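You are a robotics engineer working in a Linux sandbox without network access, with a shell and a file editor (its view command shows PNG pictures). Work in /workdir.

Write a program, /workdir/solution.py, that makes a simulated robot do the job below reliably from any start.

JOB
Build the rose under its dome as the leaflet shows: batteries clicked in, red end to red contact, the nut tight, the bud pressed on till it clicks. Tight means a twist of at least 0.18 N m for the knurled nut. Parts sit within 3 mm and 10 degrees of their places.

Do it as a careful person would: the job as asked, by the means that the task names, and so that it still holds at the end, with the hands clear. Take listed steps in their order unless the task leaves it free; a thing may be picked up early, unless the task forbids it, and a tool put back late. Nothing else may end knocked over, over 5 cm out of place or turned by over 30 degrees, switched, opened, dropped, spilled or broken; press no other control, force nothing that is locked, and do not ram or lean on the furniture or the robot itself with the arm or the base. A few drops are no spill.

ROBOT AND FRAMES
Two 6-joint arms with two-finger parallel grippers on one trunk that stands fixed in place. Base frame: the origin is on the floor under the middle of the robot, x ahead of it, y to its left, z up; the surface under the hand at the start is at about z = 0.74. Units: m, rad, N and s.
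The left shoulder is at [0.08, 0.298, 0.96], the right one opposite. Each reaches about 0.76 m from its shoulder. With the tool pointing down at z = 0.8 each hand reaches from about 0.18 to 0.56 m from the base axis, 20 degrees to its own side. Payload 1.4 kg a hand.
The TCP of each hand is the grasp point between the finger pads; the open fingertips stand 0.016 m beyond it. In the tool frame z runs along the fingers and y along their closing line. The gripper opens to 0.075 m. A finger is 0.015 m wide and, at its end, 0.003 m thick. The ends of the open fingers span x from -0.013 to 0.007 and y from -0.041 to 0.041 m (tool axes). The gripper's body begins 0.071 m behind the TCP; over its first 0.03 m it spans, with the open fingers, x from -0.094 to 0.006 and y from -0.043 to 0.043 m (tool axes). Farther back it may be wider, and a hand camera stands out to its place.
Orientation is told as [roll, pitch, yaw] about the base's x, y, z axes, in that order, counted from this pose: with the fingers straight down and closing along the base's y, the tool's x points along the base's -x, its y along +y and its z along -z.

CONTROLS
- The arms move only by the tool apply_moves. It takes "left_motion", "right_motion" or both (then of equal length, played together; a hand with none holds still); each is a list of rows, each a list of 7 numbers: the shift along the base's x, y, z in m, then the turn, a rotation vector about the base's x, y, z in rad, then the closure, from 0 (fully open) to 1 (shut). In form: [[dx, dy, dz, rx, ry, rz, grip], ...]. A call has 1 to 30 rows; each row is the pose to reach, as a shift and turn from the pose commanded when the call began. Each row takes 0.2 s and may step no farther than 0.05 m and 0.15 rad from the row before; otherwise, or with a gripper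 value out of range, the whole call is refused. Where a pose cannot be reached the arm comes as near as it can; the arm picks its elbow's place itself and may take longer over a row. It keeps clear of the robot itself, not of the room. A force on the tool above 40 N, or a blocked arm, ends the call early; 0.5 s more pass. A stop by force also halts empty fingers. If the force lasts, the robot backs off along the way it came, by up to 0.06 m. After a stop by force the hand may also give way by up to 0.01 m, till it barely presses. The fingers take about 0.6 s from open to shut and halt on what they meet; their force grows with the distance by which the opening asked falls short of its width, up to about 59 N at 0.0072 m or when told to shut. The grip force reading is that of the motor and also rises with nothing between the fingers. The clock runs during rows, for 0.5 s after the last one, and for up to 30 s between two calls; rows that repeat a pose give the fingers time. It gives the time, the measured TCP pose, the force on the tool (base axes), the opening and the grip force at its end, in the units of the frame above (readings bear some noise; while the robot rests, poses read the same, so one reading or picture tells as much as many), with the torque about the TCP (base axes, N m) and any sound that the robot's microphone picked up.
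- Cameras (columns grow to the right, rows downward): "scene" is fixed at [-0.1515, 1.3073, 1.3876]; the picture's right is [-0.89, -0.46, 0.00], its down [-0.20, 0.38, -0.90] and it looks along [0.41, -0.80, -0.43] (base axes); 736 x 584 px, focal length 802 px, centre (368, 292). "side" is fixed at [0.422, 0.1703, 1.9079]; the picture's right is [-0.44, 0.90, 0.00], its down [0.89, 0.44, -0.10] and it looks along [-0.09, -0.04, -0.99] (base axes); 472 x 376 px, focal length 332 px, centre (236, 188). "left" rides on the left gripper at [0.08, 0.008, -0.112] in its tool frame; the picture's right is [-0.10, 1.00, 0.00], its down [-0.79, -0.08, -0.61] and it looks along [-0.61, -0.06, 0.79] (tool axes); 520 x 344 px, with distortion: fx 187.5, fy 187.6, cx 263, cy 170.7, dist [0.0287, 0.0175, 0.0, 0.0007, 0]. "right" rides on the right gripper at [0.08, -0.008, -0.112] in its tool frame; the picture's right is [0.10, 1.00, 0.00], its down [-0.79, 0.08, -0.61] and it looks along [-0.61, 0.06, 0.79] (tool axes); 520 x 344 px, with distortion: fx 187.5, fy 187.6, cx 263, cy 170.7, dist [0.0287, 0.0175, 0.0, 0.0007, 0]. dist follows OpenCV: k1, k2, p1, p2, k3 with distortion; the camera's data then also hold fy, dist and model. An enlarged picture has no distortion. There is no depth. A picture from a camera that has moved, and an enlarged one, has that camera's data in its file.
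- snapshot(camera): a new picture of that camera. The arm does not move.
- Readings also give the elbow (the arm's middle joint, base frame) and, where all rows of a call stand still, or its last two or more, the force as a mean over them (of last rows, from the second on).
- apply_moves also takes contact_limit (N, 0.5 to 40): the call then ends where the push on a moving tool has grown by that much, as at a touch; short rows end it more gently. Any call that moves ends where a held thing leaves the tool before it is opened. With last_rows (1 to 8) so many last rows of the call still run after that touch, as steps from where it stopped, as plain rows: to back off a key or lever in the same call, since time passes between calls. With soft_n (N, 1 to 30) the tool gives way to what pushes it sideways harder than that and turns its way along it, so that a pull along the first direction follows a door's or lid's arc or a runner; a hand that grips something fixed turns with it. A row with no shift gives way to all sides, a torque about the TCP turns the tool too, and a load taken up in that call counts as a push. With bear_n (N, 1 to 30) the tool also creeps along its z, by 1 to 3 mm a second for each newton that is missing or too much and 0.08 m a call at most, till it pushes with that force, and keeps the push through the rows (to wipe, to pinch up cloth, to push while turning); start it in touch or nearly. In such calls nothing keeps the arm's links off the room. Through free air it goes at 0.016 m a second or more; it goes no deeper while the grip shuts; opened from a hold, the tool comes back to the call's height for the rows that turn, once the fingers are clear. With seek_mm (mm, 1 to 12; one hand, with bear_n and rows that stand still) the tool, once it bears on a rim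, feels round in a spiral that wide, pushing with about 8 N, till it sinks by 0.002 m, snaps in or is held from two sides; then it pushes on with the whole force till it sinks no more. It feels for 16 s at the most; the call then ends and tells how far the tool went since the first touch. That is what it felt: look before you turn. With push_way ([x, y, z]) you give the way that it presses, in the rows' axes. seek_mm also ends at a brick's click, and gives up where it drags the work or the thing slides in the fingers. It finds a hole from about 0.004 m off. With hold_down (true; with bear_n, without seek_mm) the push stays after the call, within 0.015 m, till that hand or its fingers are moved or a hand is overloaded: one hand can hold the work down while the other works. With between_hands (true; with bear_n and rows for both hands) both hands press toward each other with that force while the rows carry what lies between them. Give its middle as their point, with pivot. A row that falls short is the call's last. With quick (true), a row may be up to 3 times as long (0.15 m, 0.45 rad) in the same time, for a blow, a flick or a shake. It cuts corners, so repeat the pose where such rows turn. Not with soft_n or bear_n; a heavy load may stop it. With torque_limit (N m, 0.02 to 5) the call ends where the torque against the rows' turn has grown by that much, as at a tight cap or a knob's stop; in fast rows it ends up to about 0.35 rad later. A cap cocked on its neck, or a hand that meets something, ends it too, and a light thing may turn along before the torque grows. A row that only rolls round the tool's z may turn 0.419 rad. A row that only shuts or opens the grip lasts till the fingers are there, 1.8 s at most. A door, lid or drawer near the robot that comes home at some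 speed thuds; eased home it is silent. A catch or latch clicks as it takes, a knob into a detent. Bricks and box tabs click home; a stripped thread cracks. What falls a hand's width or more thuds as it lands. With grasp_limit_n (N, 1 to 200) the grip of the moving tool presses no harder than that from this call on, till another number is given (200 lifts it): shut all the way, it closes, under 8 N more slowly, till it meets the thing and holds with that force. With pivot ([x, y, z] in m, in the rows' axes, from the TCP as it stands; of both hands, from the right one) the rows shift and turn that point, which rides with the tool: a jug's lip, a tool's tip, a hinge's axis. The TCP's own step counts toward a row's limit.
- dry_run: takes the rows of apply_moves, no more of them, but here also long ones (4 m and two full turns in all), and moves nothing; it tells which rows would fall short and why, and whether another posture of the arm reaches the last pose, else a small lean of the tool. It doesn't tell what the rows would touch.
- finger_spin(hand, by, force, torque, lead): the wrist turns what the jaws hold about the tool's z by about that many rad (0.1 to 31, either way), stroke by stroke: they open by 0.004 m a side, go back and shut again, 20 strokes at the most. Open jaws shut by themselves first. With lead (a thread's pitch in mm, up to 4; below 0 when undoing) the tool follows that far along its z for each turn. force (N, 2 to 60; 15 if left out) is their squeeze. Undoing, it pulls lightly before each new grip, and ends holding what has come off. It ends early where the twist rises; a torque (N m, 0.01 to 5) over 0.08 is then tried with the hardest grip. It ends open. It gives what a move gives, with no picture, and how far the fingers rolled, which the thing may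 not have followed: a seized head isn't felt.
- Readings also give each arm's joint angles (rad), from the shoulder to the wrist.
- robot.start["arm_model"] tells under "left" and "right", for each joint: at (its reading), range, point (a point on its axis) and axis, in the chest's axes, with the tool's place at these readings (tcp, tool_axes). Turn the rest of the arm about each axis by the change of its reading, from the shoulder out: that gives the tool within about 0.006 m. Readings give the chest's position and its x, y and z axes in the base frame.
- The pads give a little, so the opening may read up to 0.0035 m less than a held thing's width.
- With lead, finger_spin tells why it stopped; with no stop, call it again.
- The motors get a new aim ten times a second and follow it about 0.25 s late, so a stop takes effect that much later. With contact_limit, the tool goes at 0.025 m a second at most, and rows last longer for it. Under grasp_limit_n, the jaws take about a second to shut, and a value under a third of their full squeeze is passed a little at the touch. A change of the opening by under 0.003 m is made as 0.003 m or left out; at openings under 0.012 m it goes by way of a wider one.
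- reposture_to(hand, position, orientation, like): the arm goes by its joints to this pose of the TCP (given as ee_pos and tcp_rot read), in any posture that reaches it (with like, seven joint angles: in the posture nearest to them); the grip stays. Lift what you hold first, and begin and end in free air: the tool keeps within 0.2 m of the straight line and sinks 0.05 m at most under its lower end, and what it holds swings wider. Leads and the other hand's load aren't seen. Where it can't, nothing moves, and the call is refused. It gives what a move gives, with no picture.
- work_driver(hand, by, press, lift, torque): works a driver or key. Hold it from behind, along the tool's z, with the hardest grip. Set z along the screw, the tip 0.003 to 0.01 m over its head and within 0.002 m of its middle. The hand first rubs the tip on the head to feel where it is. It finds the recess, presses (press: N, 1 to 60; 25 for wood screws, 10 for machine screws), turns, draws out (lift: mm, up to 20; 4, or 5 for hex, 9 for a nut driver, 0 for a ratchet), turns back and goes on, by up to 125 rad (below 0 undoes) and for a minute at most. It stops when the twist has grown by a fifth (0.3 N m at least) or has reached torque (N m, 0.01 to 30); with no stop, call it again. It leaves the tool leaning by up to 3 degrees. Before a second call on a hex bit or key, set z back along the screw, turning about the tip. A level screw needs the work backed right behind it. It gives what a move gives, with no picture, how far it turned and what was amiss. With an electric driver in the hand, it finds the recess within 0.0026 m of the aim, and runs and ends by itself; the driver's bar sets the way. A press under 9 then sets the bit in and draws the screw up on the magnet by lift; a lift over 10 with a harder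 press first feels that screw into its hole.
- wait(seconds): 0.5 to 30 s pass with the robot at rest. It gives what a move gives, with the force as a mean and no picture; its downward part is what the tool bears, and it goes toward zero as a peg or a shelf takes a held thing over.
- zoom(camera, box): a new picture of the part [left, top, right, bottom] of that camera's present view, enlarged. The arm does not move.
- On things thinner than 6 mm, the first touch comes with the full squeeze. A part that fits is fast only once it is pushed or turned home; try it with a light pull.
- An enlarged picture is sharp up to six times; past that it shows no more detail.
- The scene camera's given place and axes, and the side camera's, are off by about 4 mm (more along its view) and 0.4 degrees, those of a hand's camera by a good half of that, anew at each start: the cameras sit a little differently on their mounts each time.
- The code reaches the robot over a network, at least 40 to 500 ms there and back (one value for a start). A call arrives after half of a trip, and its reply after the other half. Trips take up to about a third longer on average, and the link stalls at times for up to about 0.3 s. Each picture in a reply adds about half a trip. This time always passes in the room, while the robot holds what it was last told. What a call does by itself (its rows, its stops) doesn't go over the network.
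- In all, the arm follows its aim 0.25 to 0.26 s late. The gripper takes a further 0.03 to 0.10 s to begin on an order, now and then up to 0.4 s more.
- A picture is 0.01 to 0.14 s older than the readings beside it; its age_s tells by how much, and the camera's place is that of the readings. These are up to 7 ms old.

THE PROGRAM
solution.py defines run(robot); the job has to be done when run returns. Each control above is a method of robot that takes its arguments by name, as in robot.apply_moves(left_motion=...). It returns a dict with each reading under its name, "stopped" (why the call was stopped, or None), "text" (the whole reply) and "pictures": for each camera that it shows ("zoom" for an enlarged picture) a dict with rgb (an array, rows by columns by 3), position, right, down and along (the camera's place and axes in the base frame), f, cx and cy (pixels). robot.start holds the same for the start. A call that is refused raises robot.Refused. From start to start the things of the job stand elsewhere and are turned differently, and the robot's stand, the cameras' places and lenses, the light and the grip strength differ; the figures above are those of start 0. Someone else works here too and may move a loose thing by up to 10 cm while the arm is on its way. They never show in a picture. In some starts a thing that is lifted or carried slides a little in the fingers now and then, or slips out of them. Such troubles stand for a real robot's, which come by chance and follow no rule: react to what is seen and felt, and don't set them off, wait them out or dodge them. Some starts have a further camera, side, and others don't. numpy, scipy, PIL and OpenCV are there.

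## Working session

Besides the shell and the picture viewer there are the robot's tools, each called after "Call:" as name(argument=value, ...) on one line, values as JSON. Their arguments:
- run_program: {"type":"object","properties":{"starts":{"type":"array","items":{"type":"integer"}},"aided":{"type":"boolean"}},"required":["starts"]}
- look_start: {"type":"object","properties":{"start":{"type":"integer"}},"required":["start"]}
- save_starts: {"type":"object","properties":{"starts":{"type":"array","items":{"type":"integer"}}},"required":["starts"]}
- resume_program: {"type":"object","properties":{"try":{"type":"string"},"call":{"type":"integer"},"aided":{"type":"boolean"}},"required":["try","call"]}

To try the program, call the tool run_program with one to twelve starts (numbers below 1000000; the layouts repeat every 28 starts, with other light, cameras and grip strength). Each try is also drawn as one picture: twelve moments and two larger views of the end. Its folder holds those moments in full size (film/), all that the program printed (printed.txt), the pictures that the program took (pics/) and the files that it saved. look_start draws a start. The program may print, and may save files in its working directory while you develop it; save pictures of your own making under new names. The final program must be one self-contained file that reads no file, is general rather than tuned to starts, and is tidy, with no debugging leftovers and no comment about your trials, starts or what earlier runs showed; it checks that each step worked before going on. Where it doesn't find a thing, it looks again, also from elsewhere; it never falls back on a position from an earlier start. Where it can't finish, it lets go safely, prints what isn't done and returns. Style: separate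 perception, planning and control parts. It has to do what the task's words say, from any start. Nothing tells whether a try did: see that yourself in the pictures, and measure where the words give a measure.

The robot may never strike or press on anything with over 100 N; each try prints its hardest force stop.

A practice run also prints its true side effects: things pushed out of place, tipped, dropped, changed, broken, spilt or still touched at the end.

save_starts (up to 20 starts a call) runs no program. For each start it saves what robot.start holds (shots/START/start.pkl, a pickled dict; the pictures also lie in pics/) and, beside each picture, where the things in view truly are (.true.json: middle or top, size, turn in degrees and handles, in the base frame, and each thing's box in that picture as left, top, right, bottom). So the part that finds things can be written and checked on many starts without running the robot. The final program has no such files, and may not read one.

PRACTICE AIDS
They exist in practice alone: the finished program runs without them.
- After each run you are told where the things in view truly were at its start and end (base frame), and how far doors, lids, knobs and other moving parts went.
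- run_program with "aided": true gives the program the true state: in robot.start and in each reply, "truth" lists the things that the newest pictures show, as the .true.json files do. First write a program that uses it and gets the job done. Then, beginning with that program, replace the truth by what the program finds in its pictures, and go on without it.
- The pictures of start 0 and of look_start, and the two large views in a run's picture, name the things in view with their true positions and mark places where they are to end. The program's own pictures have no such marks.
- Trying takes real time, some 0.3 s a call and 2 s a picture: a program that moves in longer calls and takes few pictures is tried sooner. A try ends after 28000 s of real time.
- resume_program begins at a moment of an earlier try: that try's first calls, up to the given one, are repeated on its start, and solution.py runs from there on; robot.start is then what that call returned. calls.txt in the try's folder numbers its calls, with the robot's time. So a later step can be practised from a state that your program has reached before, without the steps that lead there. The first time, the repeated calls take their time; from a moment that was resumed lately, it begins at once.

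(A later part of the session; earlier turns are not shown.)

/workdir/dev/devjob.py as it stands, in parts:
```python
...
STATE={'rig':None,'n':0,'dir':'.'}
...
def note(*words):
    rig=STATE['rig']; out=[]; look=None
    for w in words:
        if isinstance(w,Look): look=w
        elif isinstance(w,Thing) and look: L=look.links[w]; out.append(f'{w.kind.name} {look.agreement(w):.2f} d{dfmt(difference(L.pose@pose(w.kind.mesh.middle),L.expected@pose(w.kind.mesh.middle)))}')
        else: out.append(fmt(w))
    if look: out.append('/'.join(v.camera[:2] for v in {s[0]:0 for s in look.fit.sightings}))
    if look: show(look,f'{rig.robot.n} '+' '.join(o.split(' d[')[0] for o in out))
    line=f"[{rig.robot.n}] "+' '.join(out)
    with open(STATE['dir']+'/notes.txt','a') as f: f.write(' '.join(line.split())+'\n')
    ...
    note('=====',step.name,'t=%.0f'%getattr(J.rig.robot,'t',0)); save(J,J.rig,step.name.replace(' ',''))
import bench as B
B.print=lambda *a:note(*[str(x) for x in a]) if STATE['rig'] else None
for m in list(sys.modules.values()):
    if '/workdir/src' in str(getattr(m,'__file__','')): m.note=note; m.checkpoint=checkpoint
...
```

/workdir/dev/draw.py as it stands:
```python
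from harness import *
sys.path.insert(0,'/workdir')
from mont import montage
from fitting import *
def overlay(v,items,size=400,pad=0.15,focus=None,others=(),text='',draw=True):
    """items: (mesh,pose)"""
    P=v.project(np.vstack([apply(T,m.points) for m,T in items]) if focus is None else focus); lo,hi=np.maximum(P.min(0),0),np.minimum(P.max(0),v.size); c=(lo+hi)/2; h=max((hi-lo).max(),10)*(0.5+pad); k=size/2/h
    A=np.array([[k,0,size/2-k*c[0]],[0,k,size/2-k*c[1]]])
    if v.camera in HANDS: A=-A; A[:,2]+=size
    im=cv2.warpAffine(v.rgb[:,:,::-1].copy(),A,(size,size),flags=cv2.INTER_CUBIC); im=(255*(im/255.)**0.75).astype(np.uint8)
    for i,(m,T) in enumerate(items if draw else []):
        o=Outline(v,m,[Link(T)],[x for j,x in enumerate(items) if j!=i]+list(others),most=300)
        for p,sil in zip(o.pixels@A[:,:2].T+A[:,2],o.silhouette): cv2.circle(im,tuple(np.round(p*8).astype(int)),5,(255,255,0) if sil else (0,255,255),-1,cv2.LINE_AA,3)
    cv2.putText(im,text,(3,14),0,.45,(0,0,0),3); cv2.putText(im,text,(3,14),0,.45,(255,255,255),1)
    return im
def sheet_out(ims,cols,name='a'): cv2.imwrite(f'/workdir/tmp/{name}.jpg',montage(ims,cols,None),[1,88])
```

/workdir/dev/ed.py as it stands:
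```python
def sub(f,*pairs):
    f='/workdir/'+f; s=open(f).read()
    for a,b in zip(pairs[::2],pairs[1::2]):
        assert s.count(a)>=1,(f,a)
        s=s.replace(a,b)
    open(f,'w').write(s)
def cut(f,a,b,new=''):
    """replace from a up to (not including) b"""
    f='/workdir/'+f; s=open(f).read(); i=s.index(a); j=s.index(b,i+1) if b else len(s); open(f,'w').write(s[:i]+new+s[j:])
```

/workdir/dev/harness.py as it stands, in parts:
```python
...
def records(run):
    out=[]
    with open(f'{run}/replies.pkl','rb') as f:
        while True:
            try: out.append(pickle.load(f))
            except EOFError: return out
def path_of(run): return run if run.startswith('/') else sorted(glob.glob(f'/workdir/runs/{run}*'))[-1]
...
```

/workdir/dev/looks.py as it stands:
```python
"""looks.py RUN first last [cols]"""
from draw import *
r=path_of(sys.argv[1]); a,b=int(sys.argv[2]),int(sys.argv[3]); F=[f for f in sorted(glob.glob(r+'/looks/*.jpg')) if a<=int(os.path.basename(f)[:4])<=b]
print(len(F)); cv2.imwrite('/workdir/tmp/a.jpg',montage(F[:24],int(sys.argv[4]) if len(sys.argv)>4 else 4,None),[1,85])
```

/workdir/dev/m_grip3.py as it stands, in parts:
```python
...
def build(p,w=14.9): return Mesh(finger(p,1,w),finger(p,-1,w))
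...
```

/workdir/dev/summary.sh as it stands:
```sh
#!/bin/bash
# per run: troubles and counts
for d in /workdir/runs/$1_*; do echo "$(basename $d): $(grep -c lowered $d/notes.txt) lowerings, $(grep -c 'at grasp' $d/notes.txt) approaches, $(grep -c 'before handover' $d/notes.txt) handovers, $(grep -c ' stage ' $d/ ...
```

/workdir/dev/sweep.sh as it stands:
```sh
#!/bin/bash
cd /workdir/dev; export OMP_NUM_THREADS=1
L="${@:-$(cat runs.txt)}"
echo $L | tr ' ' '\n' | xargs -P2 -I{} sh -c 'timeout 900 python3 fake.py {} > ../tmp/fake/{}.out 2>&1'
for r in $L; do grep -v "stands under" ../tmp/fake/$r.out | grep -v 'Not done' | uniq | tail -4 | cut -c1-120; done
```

Call:
run_program(starts=[32,33,34,35,36,37])

```text
start 32: the program crashed; ended at 4 s after 2 calls; force stops 0; side effects: none; picture: runs/032_start32/film.png
truly, at the start (base frame, m): dome base middle [0.439, -0.213, 0.767], turned -1.0 degrees; battery cover middle [0.337, -0.503, 0.747], turned 94.0 degrees; rose stem middle [0.448, -0.074, 0.799], turned -91.0 degrees; rose leaf middle [0.31, 0.22, 0.745], turned -90.0 degrees; rose leaf middle [0.37, -0.066, 0.752], turned -9.0 degrees; rose leaf middle [0.225, -0.283, 0.748], turned -32.0 degrees; rose calyx middle [0.224, -0.024, 0.75], turned 180.0 degrees; outer petal middle [0.587, 0.158, 0.744], turned 0.0 degrees; outer petal middle [0.449, 0.275, 0.744], turned -16.0 degrees; outer petal middle [0.719, 0.06, 0.744], turned -124.0 degrees; outer petal middle [0.26, -0.13, 0.744], turned -90.0 degrees; large petal ring middle [0.56, -0.066, 0.76], turned -10.0 degrees; small petal ring middle [0.241, 0.235, 0.757], turned -21.0 degrees; clear dome middle [0.477, -0.476, 0.831], turned -92.0 degrees; battery middle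 [0.469, -0.587, 0.747], turned -23.0 degrees; battery middle [0.258, -0.601, 0.747], turned 174.0 degrees
truly, at the end (base frame, m): dome base middle [0.439, -0.213, 0.767], turned -1.0 degrees; battery cover middle [0.337, -0.503, 0.747], turned 94.0 degrees; rose stem middle [0.448, -0.074, 0.799], turned -91.0 degrees; rose leaf middle [0.31, 0.22, 0.745], turned -90.0 degrees; rose leaf middle [0.37, -0.066, 0.752], turned -9.0 degrees; rose leaf middle [0.225, -0.283, 0.748], turned -32.0 degrees; rose calyx middle [0.224, -0.024, 0.75], turned 180.0 degrees; outer petal middle [0.587, 0.158, 0.744], turned 0.0 degrees; outer petal middle [0.449, 0.275, 0.744], turned -16.0 degrees; outer petal middle [0.719, 0.06, 0.744], turned -124.0 degrees; outer petal middle [0.26, -0.13, 0.744], turned -90.0 degrees; large petal ring middle [0.56, -0.066, 0.76], turned -10.0 degrees; small petal ring middle [0.241, 0.235, 0.757], turned -21.0 degrees; clear dome middle [0.477, -0.476, 0.831], turned -92.0 degrees; battery middle [0.469, -0.587, 0.747], turned -23.0 degrees; battery middle [0.258, -0.601, 0.747], turned 174.0 degrees
Traceback (most recent call last):
  File "solution.py", line 4, in run
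    begin(robot).run()
    ~~~~~^^^^^^^
  File "/workdir/dev/devjob.py", line 43, in begin
    J=Job(Recorder(robot)); STATE['rig']=J.rig; save(J,J.rig,'start'); return J
  File "/workdir/src/job.py", line 31, in __init__
    self.bench = first_look(self.rig, cameras)
                 ~~~~~~~~~~^^^^^^^^^^^^^^^^^^^
  File "/workdir/src/survey.py", line 54, in first_look
    whole, views, fingers = survey(rig, cameras)
                            ~~~~~~^^^^^^^^^^^^^^
  File "/workdir/src/survey.py", line 27, in survey
    rig.regain(hand)
    ~~~~~~~~~~^^^^^^
  File "/workdir/src/control.py", line 197, in regain
    note("regain", hand, difference(arm.pose, before), arm.command_known)  # dev
    ~~~~^^^^^^^^^^^^^^^^^^^^^^^^^^^^^^^^^^^^^^^^^^^^^^^^^^^^^^^^^^^^^^^^^
  File "/workdir/dev/devjob.py", line 31, in note
    line=f"[{rig.robot.n}] "+' '.join(out)
             ^^^^^^^^^
AttributeError: 'NoneType' object has no attribute 'robot'

start 33: the program crashed; ended at 4 s after 2 calls; force stops 0; side effects: none; picture: runs/032_start33/film.png
truly, at the start (base frame, m): dome base middle [0.361, -0.223, 0.767], turned -74.0 degrees; battery cover middle [0.367, -0.521, 0.747], turned -89.0 degrees; rose stem middle [0.515, -0.063, 0.799], turned -94.0 degrees; rose leaf middle [0.369, 0.006, 0.757], turned 103.0 degrees; rose leaf middle [0.614, 0.23, 0.745], turned 95.0 degrees; rose leaf middle [0.339, -0.082, 0.75], turned 115.0 degrees; rose calyx middle [0.551, 0.238, 0.75], turned -117.0 degrees; outer petal middle [0.33, 0.35, 0.744], turned -82.0 degrees; outer petal middle [0.684, 0.059, 0.744], turned 76.0 degrees; outer petal middle [0.562, -0.279, 0.744], turned -144.0 degrees; outer petal middle [0.402, 0.285, 0.744], turned -82.0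 degrees; large petal ring middle [0.514, 0.016, 0.776], turned -4.0 degrees; small petal ring middle [0.499, -0.151, 0.757], turned -6.0 degrees; clear dome middle [0.529, -0.481, 0.831], turned 33.0 degrees; battery middle [0.597, -0.243, 0.747], turned 92.0 degrees; battery middle [0.598, -0.319, 0.747], turned 162.0 degrees
truly, at the end (base frame, m): dome base middle [0.361, -0.223, 0.767], turned -74.0 degrees; battery cover middle [0.367, -0.521, 0.747], turned -89.0 degrees; rose stem middle [0.515, -0.063, 0.799], turned -94.0 degrees; rose leaf middle [0.369, 0.006, 0.757], turned 103.0 degrees; rose leaf middle [0.614, 0.23, 0.745], turned 95.0 degrees; rose leaf middle [0.339, -0.082, 0.75], turned 115.0 degrees; rose calyx middle [0.551, 0.238, 0.75], turned -117.0 degrees; outer petal middle [0.33, 0.35, 0.744], turned -82.0 degrees; outer petal middle [0.684, 0.059, 0.744], turned 76.0 degrees; outer petal middle [0.562, -0.279, 0.744], turned -144.0 degrees; outer petal middle [0.402, 0.285, 0.744], turned -82.0 degrees; large petal ring middle [0.514, 0.016, 0.776], turned -4.0 degrees; small petal ring middle [0.499, -0.151, 0.757], turned -6.0 degrees; clear dome middle [0.529, -0.481, 0.831], turned 33.0 degrees; battery middle [0.597, -0.243, 0.747], turned 92.0 degrees; battery middle [0.598, -0.319, 0.747], turned 162.0 degrees
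Traceback (most recent call last):
  File "solution.py", line 4, in run
    begin(robot).run()
    ~~~~~^^^^^^^
  File "/workdir/dev/devjob.py", line 43, in begin
    J=Job(Recorder(robot)); STATE['rig']=J.rig; save(J,J.rig,'start'); return J
  File "/workdir/src/job.py", line 31, in __init__
    self.bench = first_look(self.rig, cameras)
                 ~~~~~~~~~~^^^^^^^^^^^^^^^^^^^
  File "/workdir/src/survey.py", line 54, in first_look
    whole, views, fingers = survey(rig, cameras)
                            ~~~~~~^^^^^^^^^^^^^^
  File "/workdir/src/survey.py", line 27, in survey
    rig.regain(hand)
    ~~~~~~~~~~^^^^^^
  File "/workdir/src/control.py", line 197, in regain
    note("regain", hand, difference(arm.pose, before), arm.command_known)  # dev
    ~~~~^^^^^^^^^^^^^^^^^^^^^^^^^^^^^^^^^^^^^^^^^^^^^^^^^^^^^^^^^^^^^^^^^
  File "/workdir/dev/devjob.py", line 31, in note
    line=f"[{rig.robot.n}] "+' '.join(out)
             ^^^^^^^^^
AttributeError: 'NoneType' object has no attribute 'robot'

start 34: the program crashed; ended at 4 s after 2 calls; force stops 0; side effects: none; picture: runs/032_start34/film.png
truly, at the start (base frame, m): dome base middle [0.482, -0.109, 0.767], turned -82.0 degrees; battery cover middle [0.343, -0.411, 0.747], turned -113.0 degrees; rose stem middle [0.484, 0.027, 0.799], turned -85.0 degrees; rose leaf middle [0.286, 0.209, 0.745], turned 109.0 degrees; rose leaf middle [0.356, 0.324, 0.745], turned -21.0 degrees; rose leaf middle [0.274, 0.017, 0.745], turned 73.0 degrees; rose calyx middle [0.359, 0.218, 0.761], turned 84.0 degrees; outer petal middle [0.769, 0.154, 0.744], turned -177.0 degrees; outer petal middle [0.727, 0.262, 0.744], turned -156.0 degrees; outer petal middle [0.75, 0.027, 0.744], turned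 132.0 degrees; outer petal middle [0.535, -0.205, 0.744], turned -59.0 degrees; large petal ring middle [0.596, 0.051, 0.76], turned 103.0 degrees; small petal ring middle [0.569, 0.326, 0.757], turned 41.0 degrees; clear dome middle [0.497, -0.452, 0.831], turned 178.0 degrees; battery middle [0.338, -0.136, 0.747], turned 22.0 degrees; battery middle [0.511, -0.348, 0.747], turned 48.0 degrees
truly, at the end (base frame, m): dome base middle [0.482, -0.109, 0.767], turned -82.0 degrees; battery cover middle [0.343, -0.411, 0.747], turned -113.0 degrees; rose stem middle [0.484, 0.027, 0.799], turned -85.0 degrees; rose leaf middle [0.286, 0.209, 0.745], turned 109.0 degrees; rose leaf middle [0.356, 0.324, 0.745], turned -21.0 degrees; rose leaf middle [0.274, 0.017, 0.745], turned 73.0 degrees; rose calyx middle [0.359, 0.218, 0.761], turned 84.0 degrees; outer petal middle [0.769, 0.154, 0.744], turned -177.0 degrees; outer petal middle [0.727, 0.262, 0.744], turned -156.0 degrees; outer petal middle [0.75, 0.027, 0.744], turned 132.0 degrees; outer petal middle [0.535, -0.205, 0.744], turned -59.0 degrees; large petal ring middle [0.596, 0.051, 0.76], turned 103.0 degrees; small petal ring middle [0.569, 0.326, 0.757], turned 41.0 degrees; clear dome middle [0.497, -0.452, 0.831], turned 178.0 degrees; battery middle [0.338, -0.136, 0.747], turned 22.0 degrees; battery middle [0.511, -0.348, 0.747], turned 48.0 degrees
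Traceback (most recent call last):
  File "solution.py", line 4, in run
    begin(robot).run()
    ~~~~~^^^^^^^
  File "/workdir/dev/devjob.py", line 43, in begin
    J=Job(Recorder(robot)); STATE['rig']=J.rig; save(J,J.rig,'start'); return J
  File "/workdir/src/job.py", line 31, in __init__
    self.bench = first_look(self.rig, cameras)
                 ~~~~~~~~~~^^^^^^^^^^^^^^^^^^^
  File "/workdir/src/survey.py", line 54, in first_look
    whole, views, fingers = survey(rig, cameras)
                            ~~~~~~^^^^^^^^^^^^^^
  File "/workdir/src/survey.py", line 27, in survey
    rig.regain(hand)
    ~~~~~~~~~~^^^^^^
  File "/workdir/src/control.py", line 197, in regain
    note("regain", hand, difference(arm.pose, before), arm.command_known)  # dev
    ~~~~^^^^^^^^^^^^^^^^^^^^^^^^^^^^^^^^^^^^^^^^^^^^^^^^^^^^^^^^^^^^^^^^^
  File "/workdir/dev/devjob.py", line 31, in note
    line=f"[{rig.robot.n}] "+' '.join(out)
             ^^^^^^^^^
AttributeError: 'NoneType' object has no attribute 'robot'

start 35: the program crashed; ended at 4 s after 2 calls; force stops 0; side effects: none; picture: runs/032_start35/film.png
truly, at the start (base frame, m): dome base middle [0.526, 0.089, 0.767], turned 67.0 degrees; battery cover middle [0.387, -0.226, 0.747], turned 40.0 degrees; rose stem middle [0.488, 0.235, 0.799], turned -90.0 degrees; rose leaf middle [0.379, 0.537, 0.745], turned -156.0 degrees; rose leaf middle [0.295, 0.033, 0.745], turned -65.0 degrees; rose leaf middle [0.424, 0.284, 0.75], turned 110.0 degrees; rose calyx middle [0.314, 0.534, 0.75], turned 82.0 degrees; outer petal middle [0.753, 0.432, 0.744], turned 118.0 degrees; outer petal middle [0.57, 0.38, 0.77], turned 0.0 degrees; outer petal middle [0.668, 0.333, 0.744], turned 153.0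 degrees; outer petal middle [0.625, 0.301, 0.744], turned -102.0 degrees; large petal ring middle [0.442, 0.445, 0.76], turned 18.0 degrees; small petal ring middle [0.376, 0.166, 0.757], turned 146.0 degrees; clear dome middle [0.629, -0.239, 0.831], turned -10.0 degrees; battery middle [0.384, 0.078, 0.747], turned 64.0 degrees; battery middle [0.556, -0.121, 0.747], turned -89.0 degrees
truly, at the end (base frame, m): dome base middle [0.526, 0.089, 0.767], turned 67.0 degrees; battery cover middle [0.387, -0.226, 0.747], turned 40.0 degrees; rose stem middle [0.488, 0.235, 0.799], turned -90.0 degrees; rose leaf middle [0.379, 0.537, 0.745], turned -156.0 degrees; rose leaf middle [0.295, 0.033, 0.745], turned -65.0 degrees; rose leaf middle [0.424, 0.284, 0.75], turned 110.0 degrees; rose calyx middle [0.314, 0.534, 0.75], turned 82.0 degrees; outer petal middle [0.753, 0.432, 0.744], turned 118.0 degrees; outer petal middle [0.57, 0.38, 0.77], turned 0.0 degrees; outer petal middle [0.668, 0.333, 0.744], turned 153.0 degrees; outer petal middle [0.625, 0.301, 0.744], turned -102.0 degrees; large petal ring middle [0.442, 0.445, 0.76], turned 18.0 degrees; small petal ring middle [0.376, 0.166, 0.757], turned 146.0 degrees; clear dome middle [0.629, -0.239, 0.831], turned -10.0 degrees; battery middle [0.384, 0.078, 0.747], turned 64.0 degrees; battery middle [0.556, -0.121, 0.747], turned -89.0 degrees
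Traceback (most recent call last):
  File "solution.py", line 4, in run
    begin(robot).run()
    ~~~~~^^^^^^^
  File "/workdir/dev/devjob.py", line 43, in begin
    J=Job(Recorder(robot)); STATE['rig']=J.rig; save(J,J.rig,'start'); return J
  File "/workdir/src/job.py", line 31, in __init__
    self.bench = first_look(self.rig, cameras)
                 ~~~~~~~~~~^^^^^^^^^^^^^^^^^^^
  File "/workdir/src/survey.py", line 54, in first_look
    whole, views, fingers = survey(rig, cameras)
                            ~~~~~~^^^^^^^^^^^^^^
  File "/workdir/src/survey.py", line 27, in survey
    rig.regain(hand)
    ~~~~~~~~~~^^^^^^
  File "/workdir/src/control.py", line 197, in regain
    note("regain", hand, difference(arm.pose, before), arm.command_known)  # dev
    ~~~~^^^^^^^^^^^^^^^^^^^^^^^^^^^^^^^^^^^^^^^^^^^^^^^^^^^^^^^^^^^^^^^^^
  File "/workdir/dev/devjob.py", line 31, in note
    line=f"[{rig.robot.n}] "+' '.join(out)
             ^^^^^^^^^
AttributeError: 'NoneType' object has no attribute 'robot'

start 36: the program crashed; ended at 4 s after 2 calls; force stops 0; side effects: none; picture: runs/032_start36/film.png
truly, at the start (base frame, m): dome base middle [0.475, -0.146, 0.767], turned -87.0 degrees; battery cover middle [0.392, -0.504, 0.747], turned -97.0 degrees; rose stem middle [0.488, -0.017, 0.799], turned -93.0 degrees; rose leaf middle [0.543, 0.296, 0.745], turned 110.0 degrees; rose leaf middle [0.263, 0.037, 0.749], turned -139.0 degrees; rose leaf middle [0.303, -0.143, 0.745], turned 171.0 degrees; rose calyx middle [0.409, 0.051, 0.761], turned -95.0 degrees; outer petal middle [0.447, 0.158, 0.744], turned -93.0 degrees; outer petal middle [0.373, 0.274, 0.744], turned 100.0 degrees; outer petal middle [0.579, -0.229, 0.744],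 turned 66.0 degrees; outer petal middle [0.603, 0.015, 0.744], turned -87.0 degrees; large petal ring middle [0.668, 0.203, 0.76], turned 8.0 degrees; small petal ring middle [0.661, 0.112, 0.757], turned -118.0 degrees; clear dome middle [0.586, -0.419, 0.831], turned 178.0 degrees; battery middle [0.548, -0.29, 0.747], turned -65.0 degrees; battery middle [0.311, -0.217, 0.747], turned 44.0 degrees
truly, at the end (base frame, m): dome base middle [0.475, -0.146, 0.767], turned -87.0 degrees; battery cover middle [0.392, -0.504, 0.747], turned -97.0 degrees; rose stem middle [0.488, -0.017, 0.799], turned -93.0 degrees; rose leaf middle [0.543, 0.296, 0.745], turned 110.0 degrees; rose leaf middle [0.263, 0.037, 0.749], turned -139.0 degrees; rose leaf middle [0.303, -0.143, 0.745], turned 171.0 degrees; rose calyx middle [0.409, 0.051, 0.761], turned -95.0 degrees; outer petal middle [0.447, 0.158, 0.744], turned -93.0 degrees; outer petal middle [0.373, 0.274, 0.744], turned 100.0 degrees; outer petal middle [0.579, -0.229, 0.744], turned 66.0 degrees; outer petal middle [0.603, 0.015, 0.744], turned -87.0 degrees; large petal ring middle [0.668, 0.203, 0.76], turned 8.0 degrees; small petal ring middle [0.661, 0.112, 0.757], turned -118.0 degrees; clear dome middle [0.586, -0.419, 0.831], turned 178.0 degrees; battery middle [0.548, -0.29, 0.747], turned -65.0 degrees; battery middle [0.311, -0.217, 0.747], turned 44.0 degrees
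Traceback (most recent call last):
  File "solution.py", line 4, in run
    begin(robot).run()
    ~~~~~^^^^^^^
  File "/workdir/dev/devjob.py", line 43, in begin
    J=Job(Recorder(robot)); STATE['rig']=J.rig; save(J,J.rig,'start'); return J
  File "/workdir/src/job.py", line 31, in __init__
    self.bench = first_look(self.rig, cameras)
                 ~~~~~~~~~~^^^^^^^^^^^^^^^^^^^
  File "/workdir/src/survey.py", line 54, in first_look
    whole, views, fingers = survey(rig, cameras)
                            ~~~~~~^^^^^^^^^^^^^^
  File "/workdir/src/survey.py", line 27, in survey
    rig.regain(hand)
    ~~~~~~~~~~^^^^^^
  File "/workdir/src/control.py", line 197, in regain
    note("regain", hand, difference(arm.pose, before), arm.command_known)  # dev
    ~~~~^^^^^^^^^^^^^^^^^^^^^^^^^^^^^^^^^^^^^^^^^^^^^^^^^^^^^^^^^^^^^^^^^
  File "/workdir/dev/devjob.py", line 31, in note
    line=f"[{rig.robot.n}] "+' '.join(out)
             ^^^^^^^^^
AttributeError: 'NoneType' object has no attribute 'robot'

start 37: the program crashed; ended at 4 s after 2 calls; force stops 0; side effects: none; picture: runs/032_start37/film.png
truly, at the start (base frame, m): dome base middle [0.546, -0.33, 0.767], turned 156.0 degrees; battery cover middle [0.387, -0.632, 0.747], turned -140.0 degrees; rose stem middle [0.488, -0.165, 0.799], turned -90.0 degrees; rose leaf middle [0.281, -0.112, 0.745], turned 177.0 degrees; rose leaf middle [0.312, -0.321, 0.745], turned -17.0 degrees; rose leaf middle [0.397, -0.239, 0.745], turned -128.0 degrees; rose calyx middle [0.393, -0.023, 0.761], turned 10.0 degrees; outer petal middle [0.367, 0.151, 0.744], turned 3.0 degrees; outer petal middle [0.692, -0.053, 0.744], turned 113.0 degrees; outer petal middle [0.263, -0.228, 0.744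], turned -13.0 degrees; outer petal middle [0.615, 0.047, 0.744], turned 142.0 degrees; large petal ring middle [0.309, 0.147, 0.76], turned 11.0 degrees; small petal ring middle [0.654, 0.047, 0.757], turned -29.0 degrees; clear dome middle [0.571, -0.543, 0.831], turned -8.0 degrees; battery middle [0.435, -0.474, 0.747], turned -17.0 degrees; battery middle [0.283, -0.413, 0.747], turned -137.0 degrees
truly, at the end (base frame, m): dome base middle [0.546, -0.33, 0.767], turned 156.0 degrees; battery cover middle [0.387, -0.632, 0.747], turned -140.0 degrees; rose stem middle [0.488, -0.165, 0.799], turned -90.0 degrees; rose leaf middle [0.281, -0.112, 0.745], turned 177.0 degrees; rose leaf middle [0.312, -0.321, 0.745], turned -17.0 degrees; rose leaf middle [0.397, -0.239, 0.745], turned -128.0 degrees; rose calyx middle [0.393, -0.023, 0.761], turned 10.0 degrees; outer petal middle [0.367, 0.151, 0.744], turned 3.0 degrees; outer petal middle [0.692, -0.053, 0.744], turned 113.0 degrees; outer petal middle [0.263, -0.228, 0.744], turned -13.0 degrees; outer petal middle [0.615, 0.047, 0.744], turned 142.0 degrees; large petal ring middle [0.309, 0.147, 0.76], turned 11.0 degrees; small petal ring middle [0.654, 0.047, 0.757], turned -29.0 degrees; clear dome middle [0.571, -0.543, 0.831], turned -8.0 degrees; battery middle [0.435, -0.474, 0.747], turned -17.0 degrees; battery middle [0.283, -0.413, 0.747], turned -137.0 degrees
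Traceback (most recent call last):
  File "solution.py", line 4, in run
    begin(robot).run()
    ~~~~~^^^^^^^
  File "/workdir/dev/devjob.py", line 43, in begin
    J=Job(Recorder(robot)); STATE['rig']=J.rig; save(J,J.rig,'start'); return J
  File "/workdir/src/job.py", line 31, in __init__
    self.bench = first_look(self.rig, cameras)
                 ~~~~~~~~~~^^^^^^^^^^^^^^^^^^^
  File "/workdir/src/survey.py", line 54, in first_look
    whole, views, fingers = survey(rig, cameras)
                            ~~~~~~^^^^^^^^^^^^^^
  File "/workdir/src/survey.py", line 27, in survey
    rig.regain(hand)
    ~~~~~~~~~~^^^^^^
  File "/workdir/src/control.py", line 197, in regain
    note("regain", hand, difference(arm.pose, before), arm.command_known)  # dev
    ~~~~^^^^^^^^^^^^^^^^^^^^^^^^^^^^^^^^^^^^^^^^^^^^^^^^^^^^^^^^^^^^^^^^^
  File "/workdir/dev/devjob.py", line 31, in note
    line=f"[{rig.robot.n}] "+' '.join(out)
             ^^^^^^^^^
AttributeError: 'NoneType' object has no attribute 'robot'
```

```bash
cd /workdir/dev && python3 - <<'E'
from ed import *
sub('dev/devjob.py',"    rig=STATE['rig']; out=[]; look=None\n","    rig=STATE['rig']; out=[]; look=None\n    if rig is None: return\n","import bench as B\n","import bench as B\nRig.clicked=False\n")
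E
cat > smoke.sh <<'E'
#!/bin/bash
# replays a recorded survey with fresh code, then dry-runs the whole job
cd /workdir/dev; export OMP_NUM_THREADS=1
rm -f ../tmp/lay/J011_start0.pkl; timeout 500 ./sweep.sh 011_start0 011_start1; python3 build.py ../tmp/built.py
E
chmod +x smoke.sh; ./smoke.sh
```

```text
011_start0 52s robot 529s
011_start1 29s robot 588s
twice: {}
unused: []
undefined: set()
lines 3852 longest 137
```

Call:
run_program(starts=[32,33,34,35,36,37])

```text
start 32: the program ran to its end; ended at 1168 s after 828 calls; force stops 0; side effects: none; picture: runs/033_start32/film.png
truly, at the start (base frame, m): dome base middle [0.439, -0.213, 0.767], turned -1.0 degrees; battery cover middle [0.337, -0.503, 0.747], turned 94.0 degrees; rose stem middle [0.448, -0.074, 0.799], turned -91.0 degrees; rose leaf middle [0.31, 0.22, 0.745], turned -90.0 degrees; rose leaf middle [0.37, -0.066, 0.752], turned -9.0 degrees; rose leaf middle [0.225, -0.283, 0.748], turned -32.0 degrees; rose calyx middle [0.224, -0.024, 0.75], turned 180.0 degrees; outer petal middle [0.587, 0.158, 0.744], turned 0.0 degrees; outer petal middle [0.449, 0.275, 0.744], turned -16.0 degrees; outer petal middle [0.719, 0.06, 0.744], turned -124.0 degrees; outer petal middle [0.26, -0.13, 0.744], turned -90.0 degrees; large petal ring middle [0.56, -0.066, 0.76], turned -10.0 degrees; small petal ring middle [0.241, 0.235, 0.757], turned -21.0 degrees; clear dome middle [0.477, -0.476, 0.831], turned -92.0 degrees; battery middle [0.469, -0.587, 0.747], turned -23.0 degrees; battery middle [0.258, -0.601, 0.747], turned 174.0 degrees
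truly, at the end (base frame, m): dome base middle [0.439, -0.213, 0.767], turned -2.0 degrees; battery cover middle [0.439, -0.213, 0.777], turned -119.0 degrees; rose stem middle [0.44, -0.213, 0.826], turned -92.0 degrees; rose leaf middle [0.418, -0.213, 0.819], turned 178.0 degrees; rose leaf middle [0.438, -0.235, 0.805], turned -93.0 degrees; rose leaf middle [0.461, -0.214, 0.833], turned -2.0 degrees; rose calyx middle [0.44, -0.213, 0.845], turned 89.0 degrees; outer petal middle [0.44, -0.241, 0.869], turned -91.0 degrees; outer petal middle [0.442, -0.185, 0.869], turned 89.0 degrees; outer petal middle [0.412, -0.213, 0.869], turned 179.0 degrees; outer petal middle [0.468, -0.213, 0.869], turned -1.0 degrees; large petal ring middle [0.44, -0.214, 0.875], turned -8.0 degrees; small petal ring middle [0.441, -0.213, 0.882], turned -87.0 degrees; clear dome middle [0.437, -0.213, 0.861], turned -93.0 degrees; battery middle [0.44, -0.184, 0.761], turned -2.0 degrees; battery middle [0.438, -0.242, 0.761], turned 0.0 degrees
back petal: the petal is not where it was
back petal: the fingers missed the petal
front petal: the petal is not where it was
bud: something is in the way of the left hand
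The rose stands under its dome.

start 33: the program ran to its end; ended at 525 s after 353 calls; force stops 1, the hardest at 40 N; side effects: none; picture: runs/033_start33/film.png
truly, at the start (base frame, m): dome base middle [0.361, -0.223, 0.767], turned -74.0 degrees; battery cover middle [0.367, -0.521, 0.747], turned -89.0 degrees; rose stem middle [0.515, -0.063, 0.799], turned -94.0 degrees; rose leaf middle [0.369, 0.006, 0.757], turned 103.0 degrees; rose leaf middle [0.614, 0.23, 0.745], turned 95.0 degrees; rose leaf middle [0.339, -0.082, 0.75], turned 115.0 degrees; rose calyx middle [0.551, 0.238, 0.75], turned -117.0 degrees; outer petal middle [0.33, 0.35, 0.744], turned -82.0 degrees; outer petal middle [0.684, 0.059, 0.744], turned 76.0 degrees; outer petal middle [0.562, -0.279, 0.744], turned -144.0 degrees; outer petal middle [0.402, 0.285, 0.744], turned -82.0 degrees; large petal ring middle [0.514, 0.016, 0.776], turned -4.0 degrees; small petal ring middle [0.499, -0.151, 0.757], turned -6.0 degrees; clear dome middle [0.529, -0.481, 0.831], turned 33.0 degrees; battery middle [0.597, -0.243, 0.747], turned 92.0 degrees; battery middle [0.598, -0.319, 0.747], turned 162.0 degrees
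truly, at the end (base frame, m): dome base middle [0.436, -0.354, 0.774], turned -55.0 degrees; battery cover middle [0.438, -0.355, 0.784], turned 22.0 degrees; rose stem middle [0.515, -0.063, 0.799], turned -94.0 degrees; rose leaf middle [0.369, 0.006, 0.757], turned 103.0 degrees; rose leaf middle [0.614, 0.23, 0.745], turned 95.0 degrees; rose leaf middle [0.339, -0.082, 0.75], turned 115.0 degrees; rose calyx middle [0.551, 0.238, 0.75], turned -117.0 degrees; outer petal middle [0.33, 0.35, 0.744], turned -82.0 degrees; outer petal middle [0.684, 0.059, 0.744], turned 76.0 degrees; outer petal middle [0.562, -0.279, 0.744], turned -144.0 degrees; outer petal middle [0.402, 0.285, 0.744], turned -82.0 degrees; large petal ring middle [0.514, 0.016, 0.776], turned -4.0 degrees; small petal ring middle [0.499, -0.151, 0.757], turned -6.0 degrees; clear dome middle [0.529, -0.481, 0.831], turned 33.0 degrees; battery middle [0.412, -0.371, 0.772], turned -56.0 degrees; battery middle [0.459, -0.338, 0.765], turned -55.0 degrees
nut: the nut is not seen on its post
nut: it is not in its seat
nut: the base is not where it was
nut: the base is not where it was
nut: the base is not where it was
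nut: the base is not where it was
nut: the base is not where it was
stopped in row 1 (right hand): the force on the tool passed its limit at 40 N (the readings are from after the stop); the commanded pose is now the measured one
Not done: nut, stem, front leaf, left leaf, right leaf, calyx, right petal, back petal, left petal, front petal, large ring, small ring, bud, dome

start 34: the program ran to its end; ended at 1246 s after 852 calls; force stops 0; side effects: none; picture: runs/033_start34/film.png
truly, at the start (base frame, m): dome base middle [0.482, -0.109, 0.767], turned -82.0 degrees; battery cover middle [0.343, -0.411, 0.747], turned -113.0 degrees; rose stem middle [0.484, 0.027, 0.799], turned -85.0 degrees; rose leaf middle [0.286, 0.209, 0.745], turned 109.0 degrees; rose leaf middle [0.356, 0.324, 0.745], turned -21.0 degrees; rose leaf middle [0.274, 0.017, 0.745], turned 73.0 degrees; rose calyx middle [0.359, 0.218, 0.761], turned 84.0 degrees; outer petal middle [0.769, 0.154, 0.744], turned -177.0 degrees; outer petal middle [0.727, 0.262, 0.744], turned -156.0 degrees; outer petal middle [0.75, 0.027, 0.744], turned 132.0 degrees; outer petal middle [0.535, -0.205, 0.744], turned -59.0 degrees; large petal ring middle [0.596, 0.051, 0.76], turned 103.0 degrees; small petal ring middle [0.569, 0.326, 0.757], turned 41.0 degrees; clear dome middle [0.497, -0.452, 0.831], turned 178.0 degrees; battery middle [0.338, -0.136, 0.747], turned 22.0 degrees; battery middle [0.511, -0.348, 0.747], turned 48.0 degrees
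truly, at the end (base frame, m): dome base middle [0.482, -0.108, 0.767], turned -82.0 degrees; battery cover middle [0.482, -0.109, 0.777], turned 103.0 degrees; rose stem middle [0.483, -0.108, 0.826], turned -82.0 degrees; rose leaf middle [0.486, -0.13, 0.833], turned -82.0 degrees; rose leaf middle [0.48, -0.087, 0.819], turned 98.0 degrees; rose leaf middle [0.461, -0.112, 0.805], turned -172.0 degrees; rose calyx middle [0.484, -0.108, 0.845], turned 98.0 degrees; outer petal middle [0.48, -0.081, 0.869], turned 98.0 degrees; outer petal middle [0.489, -0.136, 0.869], turned -82.0 degrees; outer petal middle [0.456, -0.113, 0.869], turned -172.0 degrees; outer petal middle [0.511, -0.105, 0.869], turned 8.0 degrees; large petal ring middle [0.484, -0.108, 0.875], turned 51.0 degrees; small petal ring middle [0.484, -0.108, 0.882], turned -86.0 degrees; clear dome middle [0.481, -0.109, 0.861], turned -155.0 degrees; battery middle [0.511, -0.104, 0.761], turned -80.0 degrees; battery middle [0.453, -0.112, 0.761], turned -82.0 degrees
back battery: it does not click
front petal: the petal is not where it was
front petal: the petal is not where it was
front petal: the petal is not where it was
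The rose stands under its dome.

start 35: the program ran to its end; ended at 1531 s after 1093 calls; force stops 1, the hardest at 40 N; side effects: none; picture: runs/033_start35/film.png
truly, at the start (base frame, m): dome base middle [0.526, 0.089, 0.767], turned 67.0 degrees; battery cover middle [0.387, -0.226, 0.747], turned 40.0 degrees; rose stem middle [0.488, 0.235, 0.799], turned -90.0 degrees; rose leaf middle [0.379, 0.537, 0.745], turned -156.0 degrees; rose leaf middle [0.295, 0.033, 0.745], turned -65.0 degrees; rose leaf middle [0.424, 0.284, 0.75], turned 110.0 degrees; rose calyx middle [0.314, 0.534, 0.75], turned 82.0 degrees; outer petal middle [0.753, 0.432, 0.744], turned 118.0 degrees; outer petal middle [0.57, 0.38, 0.77], turned 0.0 degrees; outer petal middle [0.668, 0.333, 0.744], turned 153.0 degrees; outer petal middle [0.625, 0.301, 0.744], turned -102.0 degrees; large petal ring middle [0.442, 0.445, 0.76], turned 18.0 degrees; small petal ring middle [0.376, 0.166, 0.757], turned 146.0 degrees; clear dome middle [0.629, -0.239, 0.831], turned -10.0 degrees; battery middle [0.384, 0.078, 0.747], turned 64.0 degrees; battery middle [0.556, -0.121, 0.747], turned -89.0 degrees
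truly, at the end (base frame, m): dome base middle [0.525, 0.088, 0.767], turned 66.0 degrees; battery cover middle [0.525, 0.088, 0.777], turned 137.0 degrees; rose stem middle [0.525, 0.089, 0.826], turned -114.0 degrees; rose leaf middle [0.516, 0.069, 0.819], turned -114.0 degrees; rose leaf middle [0.545, 0.08, 0.805], turned -24.0 degrees; rose leaf middle [0.534, 0.109, 0.833], turned 66.0 degrees; rose calyx middle [0.525, 0.089, 0.845], turned -25.0 degrees; outer petal middle [0.5, 0.101, 0.869], turned 155.0 degrees; outer petal middle [0.537, 0.115, 0.869], turned 65.0 degrees; outer petal middle [0.513, 0.064, 0.869], turned -115.0 degrees; outer petal middle [0.55, 0.077, 0.869], turned -25.0 degrees; large petal ring middle [0.525, 0.089, 0.875], turned -23.0 degrees; small petal ring middle [0.391, 0.043, 0.764], turned 155.0 degrees; clear dome middle [0.629, -0.239, 0.831], turned -10.0 degrees; battery middle [0.552, 0.076, 0.761], turned 68.0 degrees; battery middle [0.499, 0.1, 0.761], turned 67.0 degrees
front battery: it does not click
back battery: the battery is not where it was
right leaf: something is in the way of the left hand
right leaf: something is in the way of the left hand
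right petal: the petal is not where it was
bud: it does not click
bud: it is not in its seat
bud: the fingers missed the bud
bud: something is in the way of the left hand
bud: the fingers missed the bud
bud: something is in the way of the left hand
bud: something is in the way of the left hand
Not done: bud, dome

start 36: the program ran to its end; ended at 2273 s after 1300 calls; force stops 0; side effects: none; picture: runs/033_start36/film.png
truly, at the start (base frame, m): dome base middle [0.475, -0.146, 0.767], turned -87.0 degrees; battery cover middle [0.392, -0.504, 0.747], turned -97.0 degrees; rose stem middle [0.488, -0.017, 0.799], turned -93.0 degrees; rose leaf middle [0.543, 0.296, 0.745], turned 110.0 degrees; rose leaf middle [0.263, 0.037, 0.749], turned -139.0 degrees; rose leaf middle [0.303, -0.143, 0.745], turned 171.0 degrees; rose calyx middle [0.409, 0.051, 0.761], turned -95.0 degrees; outer petal middle [0.447, 0.158, 0.744], turned -93.0 degrees; outer petal middle [0.373, 0.274, 0.744], turned 100.0 degrees; outer petal middle [0.579, -0.229, 0.744], turned 66.0 degrees; outer petal middle [0.603, 0.015, 0.744], turned -87.0 degrees; large petal ring middle [0.668, 0.203, 0.76], turned 8.0 degrees; small petal ring middle [0.661, 0.112, 0.757], turned -118.0 degrees; clear dome middle [0.586, -0.419, 0.831], turned 178.0 degrees; battery middle [0.548, -0.29, 0.747], turned -65.0 degrees; battery middle [0.311, -0.217, 0.747], turned 44.0 degrees
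truly, at the end (base frame, m): dome base middle [0.475, -0.146, 0.767], turned -88.0 degrees; battery cover middle [0.474, -0.146, 0.777], turned -171.0 degrees; rose stem middle [0.475, -0.146, 0.826], turned -88.0 degrees; rose leaf middle [0.474, -0.124, 0.819], turned 93.0 degrees; rose leaf middle [0.476, -0.167, 0.833], turned -87.0 degrees; rose leaf middle [0.453, -0.147, 0.805], turned -179.0 degrees; rose calyx middle [0.476, -0.146, 0.845], turned -88.0 degrees; outer petal middle [0.448, -0.147, 0.869], turned -178.0 degrees; outer petal middle [0.504, -0.144, 0.869], turned 2.0 degrees; outer petal middle [0.475, -0.118, 0.869], turned 92.0 degrees; outer petal middle [0.477, -0.174, 0.869], turned -88.0 degrees; large petal ring middle [0.476, -0.145, 0.875], turned -33.0 degrees; small petal ring middle [0.476, -0.146, 0.882], turned -148.0 degrees; clear dome middle [0.586, -0.419, 0.831], turned 178.0 degrees; battery middle [0.446, -0.147, 0.761], turned -88.0 degrees; battery middle [0.504, -0.145, 0.761], turned -87.0 degrees
left petal: the fingers missed the petal
front petal: something is in the way of the right hand
bud: no hand can seat the bud
bud: no hand can seat the bud
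bud: no hand can seat the bud
bud: no hand can seat the bud
bud: no hand can seat the bud
bud: no hand can seat the bud
bud: no hand can seat the bud
Not done: bud, dome

start 37: the program ran to its end; ended at 1170 s after 789 calls; force stops 0; side effects: none; picture: runs/033_start37/film.png
truly, at the start (base frame, m): dome base middle [0.546, -0.33, 0.767], turned 156.0 degrees; battery cover middle [0.387, -0.632, 0.747], turned -140.0 degrees; rose stem middle [0.488, -0.165, 0.799], turned -90.0 degrees; rose leaf middle [0.281, -0.112, 0.745], turned 177.0 degrees; rose leaf middle [0.312, -0.321, 0.745], turned -17.0 degrees; rose leaf middle [0.397, -0.239, 0.745], turned -128.0 degrees; rose calyx middle [0.393, -0.023, 0.761], turned 10.0 degrees; outer petal middle [0.367, 0.151, 0.744], turned 3.0 degrees; outer petal middle [0.692, -0.053, 0.744], turned 113.0 degrees; outer petal middle [0.263, -0.228, 0.744], turned -13.0 degrees; outer petal middle [0.615, 0.047, 0.744], turned 142.0 degrees; large petal ring middle [0.309, 0.147, 0.76], turned 11.0 degrees; small petal ring middle [0.654, 0.047, 0.757], turned -29.0 degrees; clear dome middle [0.571, -0.543, 0.831], turned -8.0 degrees; battery middle [0.435, -0.474, 0.747], turned -17.0 degrees; battery middle [0.283, -0.413, 0.747], turned -137.0 degrees
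truly, at the end (base frame, m): dome base middle [0.545, -0.33, 0.767], turned 156.0 degrees; battery cover middle [0.546, -0.329, 0.777], turned -47.0 degrees; rose stem middle [0.546, -0.33, 0.826], turned -116.0 degrees; rose leaf middle [0.526, -0.32, 0.833], turned 155.0 degrees; rose leaf middle [0.565, -0.339, 0.819], turned -27.0 degrees; rose leaf middle [0.556, -0.311, 0.805], turned 61.0 degrees; rose calyx middle [0.546, -0.33, 0.845], turned -26.0 degrees; outer petal middle [0.571, -0.343, 0.869], turned -26.0 degrees; outer petal middle [0.521, -0.317, 0.869], turned 154.0 degrees; outer petal middle [0.534, -0.355, 0.869], turned -116.0 degrees; outer petal middle [0.558, -0.305, 0.869], turned 64.0 degrees; large petal ring middle [0.546, -0.33, 0.875], turned -65.0 degrees; small petal ring middle [0.546, -0.33, 0.882], turned -2.0 degrees; clear dome middle [0.545, -0.329, 0.861], turned -44.0 degrees; battery middle [0.533, -0.356, 0.761], turned 156.0 degrees; battery middle [0.557, -0.303, 0.762], turned 156.0 degrees
The rose stands under its dome.
```

```bash
cd /workdir/runs; ../dev/summary.sh 033 | grep lowerings; sed -n '/===== cover/,$p' 033_start33/notes.txt | cut -c1-170 | head -64
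```

```text
033_start32: 19 lowerings, 33 approaches, 4 handovers, 1 stagings, 1 moved, dome [-1.7 -0.3 1.3] 0 ri/sc/le
033_start33: 4 lowerings, 7 approaches, 0 handovers, 0 stagings, 1 moved, dome 
033_start34: 17 lowerings, 29 approaches, 6 handovers, 1 stagings, 0 moved, dome [ 0.5 -1.2 0.6] 0 ri/le/sc
033_start35: 22 lowerings, 41 approaches, 5 handovers, 2 stagings, 0 moved, dome 
033_start36: 17 lowerings, 96 approaches, 8 handovers, 49 stagings, 1 moved, dome 
033_start37: 18 lowerings, 33 approaches, 5 handovers, 4 stagings, 0 moved, dome [ 1. -1.1 1.3] 0 ri/sc/le
[180] ===== cover t=208
[181] PLAN nut right 0.2 2.0 w 31.0 None
[185] before pick nut 0.81 d[0.5 -1.5 2.5 1deg] ri/sc
[186] at grasp [-0.7 1.9 0.2] elbow 2.52
[187] shut 29.5 58.7
[190] hold nut 0.80 d[0.1 -0.5 0.0 0deg] ri/le
[190] seat 0.0 1.4 0.0
[195] aim nut 0.82 d[-0.2 0.1 0.3 0deg] base 0.73 d[-0.1 -0.3 0.3 0deg] ri/sc/le
[195] hover [ 2.8 -1.4 14.8]
[199] aim nut 0.81 d[-0.0 0.0 0.0 0deg] base 0.73 d[-0.2 -0.0 0.2 0deg] ri/sc/le
[199] hover [ 0.2 0.3 14.7]
[201] lowered [0. 0. 0.] [ 0.3 -0.3 12.4] [0.4 0.5 4.5] 9.4
[206] raw [-0.1 0. 4.7]
[206] CHECK nut 0.81 d[-0.1 0.0 0.2 0deg] base 0.74 d[-0.5 -0.1 0.2 0deg] [-0.1 0. 0. ] 0 ri/sc/le
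[206] stroke right 255.0 21.0
[210] nut nut 0.78 d[-0.1 0.1 -0.1 0deg] base 0.69 d[0.2 -1.1 0.1 0deg] [-0.2 0.2 49.2] ri/sc
[214] idle 0.01 0.01 0.03
[218] swung 255 twist 0.01
[223] nut nut 0.72 d[0.1 0.0 -0.9 0deg] base 0.64 d[0.2 -3.0 0.1 0deg] [-0.2 0.2 48.3] ri/sc
[228] swung 255 twist 0.00
[233] nut nut 0.18 d[0.1 0.0 4.4 1deg] base 0.13 d[-1.0 -1.5 -0.0 0deg] [-0. 0.2 52.7] ri/sc
[233] TROUBLE the nut is not seen on its post
[237] raw [3. 3.4 1.1]
[237] CHECK nut 0.75 d[-2.2 -1.5 1.4 15deg] base 0.24 d[2.7 -1.8 0.0 2deg] [3. 3.4 0. ] 1 le/ri/sc
[252] raw [ 6.3 4.3 -1.7]
[252] CHECK nut 0.58 d[-0.9 -0.2 0.6 15deg] base 0.20 d[0.9 -1.2 -0.2 1deg] [ 6.3 4.3 -1.7] 2 le/le/ri/ri/sc/si
[252] TROUBLE it is not in its seat
[253] PLAN nut right 0.3 14.1 w 31.0 None
[256] before pick nut 0.76 d[-0.7 -0.8 2.6 2deg] ri/sc
[257] at grasp [ 0.5 -1.5 0.6] elbow 1.88
[258] shut 29.5 58.3
[261] hold nut 0.66 d[-1.7 -0.5 0.7 4deg] ri/sc
[261] seat 0.0 19.1 0.0
[266] aim nut 0.63 d[-0.1 0.3 0.3 3deg] base 0.12 d[-2.8 2.2 0.1 1deg] ri/sc/si
[267] TROUBLE the base is not where it was
[270] hold nut 0.68 d[0.5 0.0 -0.5 2deg] ri/sc
[271] moved base 659.1 254.1
[280] refit base 0.09
[280] refit cradle 0.35
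[280] refit stem 0.92
[280] refit petal 0.78
[280] refit small ring 0.72
[280] refit leaf 0.61
[280] found cradle 1.00 [ 350.2 -372.1 747.7] 1.0
[280] seat 0.0 17.2 0.0
[285] aim nut 0.64 d[-0.7 0.2 1.1 2deg] base 0.11 d[-1.6 0.9 -0.1 1deg] ri/sc/si
[286] TROUBLE the base is not where it was
[289] hold nut 0.68 d[-0.0 -0.0 0.1 1deg] ri/sc
[299] refit stem 0.91
[299] refit petal 0.77
[299] refit small ring 0.7
[299] refit leaf 0.69
[299] refit cradle 0.66
[299] refit base 0.09
[299] seat 0.0 16.5 0.0
[304] aim nut 0.63 d[-0.9 0.1 1.4 1deg] base 0.11 d[-4.1 2.2 -0.1 1deg] ri/sc/si
[305] TROUBLE the base is not where it was
[308] hold nut 0.68 d[-0.1 -0.0 0.1 1deg] ri/sc
[318] refit stem 0.91
[318] refit petal 0.8
[318] refit small ring 0.74
[318] refit leaf 0.65
[318] refit cradle 0.61
[318] refit base 0.1
```

```bash
cd /workdir/dev; cat > calls.py <<'E'
from harness import *
run,a,b=sys.argv[1],int(sys.argv[2]),int(sys.argv[3])
for n,name,kw,r in records(path_of(run)):
    if a<=n<=b and name=='apply_moves' and 'refused' not in r:
        h='left' if 'left_motion' in kw else 'right'
        print(n,h[0],len(kw[h+'_motion']),'t%.0f'%r['t'],np.round(np.array(kw[h+'_motion'][-1][:3])*1e3).astype(int),np.round(np.array(r[h+'_ee_pos'])*1e3,1),'F',r[h+'_force'],'w%.1f'%(1e3*r[h+'_width']),r.get('heard') or '',(r['stopped'] or '')[:60])
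E
python3 calls.py 033_start33 207 234; python3 looks.py 033_start33 210 233 4
```

```text
207 r 30 t249 [-15   9  38] [ 347.6 -208.2  881.8] F [3.1, 1.7, -0.4] w43.4  
208 r 3 t250 [ -1   0 -44] [ 347.3 -207.2  841.1] F [-0.3, 0.2, 0.9] w43.4  
211 r 5 t253 [ 11  -7 -27] [ 357.2 -213.3  814.2] F [-0.2, 0.4, 1.2] w43.4  
212 r 5 t254 [3 5 1] [ 359.9 -209.   813. ] F [-0.3, -1.1, 0.9] w43.4  
213 r 5 t256 [ 2 -3 -2] [ 361.6 -212.   811.4] F [-0.1, -0.5, 0.6] w43.4  
214 r 5 t258 [ 0 -1 -2] [ 362.5 -213.7  809.9] F [-2.0, -1.2, 1.2] w43.4  
215 r 8 t260 [-4  2  7] [ 357.5 -211.8  813.5] F [1.8, 2.3, -1.3] w43.4  
216 r 1 t261 [0 0 0] [ 358.  -211.5  813.5] F [-0.1, 1.3, -0.1] w29.5  
217 r 30 t268 [ -6 -26 -14] [ 358.9 -229.9  804.1] F [4.4, 1.8, -0.5] w29.5  
218 r 7 t270 [-10   6   1] [ 357.1 -229.1  809.3] F [5.8, 0.8, 0.4] w29.5  
219 r 1 t272 [0 0 0] [ 349.7 -230.8  804.9] F [3.1, -0.6, -1.0] w43.4  
220 r 30 t278 [22 20 11] [ 362.  -212.6  810.5] F [0.7, -1.1, -0.1] w43.4  
221 r 8 t281 [-5  1  2] [ 357.3 -213.1  813.1] F [1.1, 1.9, -2.1] w43.4  
224 r 4 t283 [ 0 -4  0] [ 358.3 -217.3  813.1] F [2.0, 1.5, -0.6] w43.4  
225 r 4 t285 [0 2 1] [ 358.7 -214.5  813.6] F [1.4, 0.6, -1.4] w43.4  
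226 r 1 t286 [0 0 0] [ 358.2 -214.3  813.3] F [2.1, -1.1, 0.7] w29.5  
227 r 30 t293 [ -5 -26 -15] [ 364.4 -235.3  804.7] F [5.1, 2.8, 0.8] w29.5  
228 r 7 t295 [-10   5   1] [ 361.8 -234.7  809.8] F [4.3, -0.9, 0.9] w29.5  
229 r 1 t296 [0 0 0] [ 356.9 -234.8  808.1] F [2.3, -1.0, 0.1] w42.8  
230 r 30 t303 [19 19 11] [ 361.1 -216.6  809.7] F [3.6, 1.4, -1.8] w42.5  
231 r 7 t305 [-4  0  2] [ 358.7 -216.3  813.6] F [1.7, 1.6, -0.4] w42.5  
6
```

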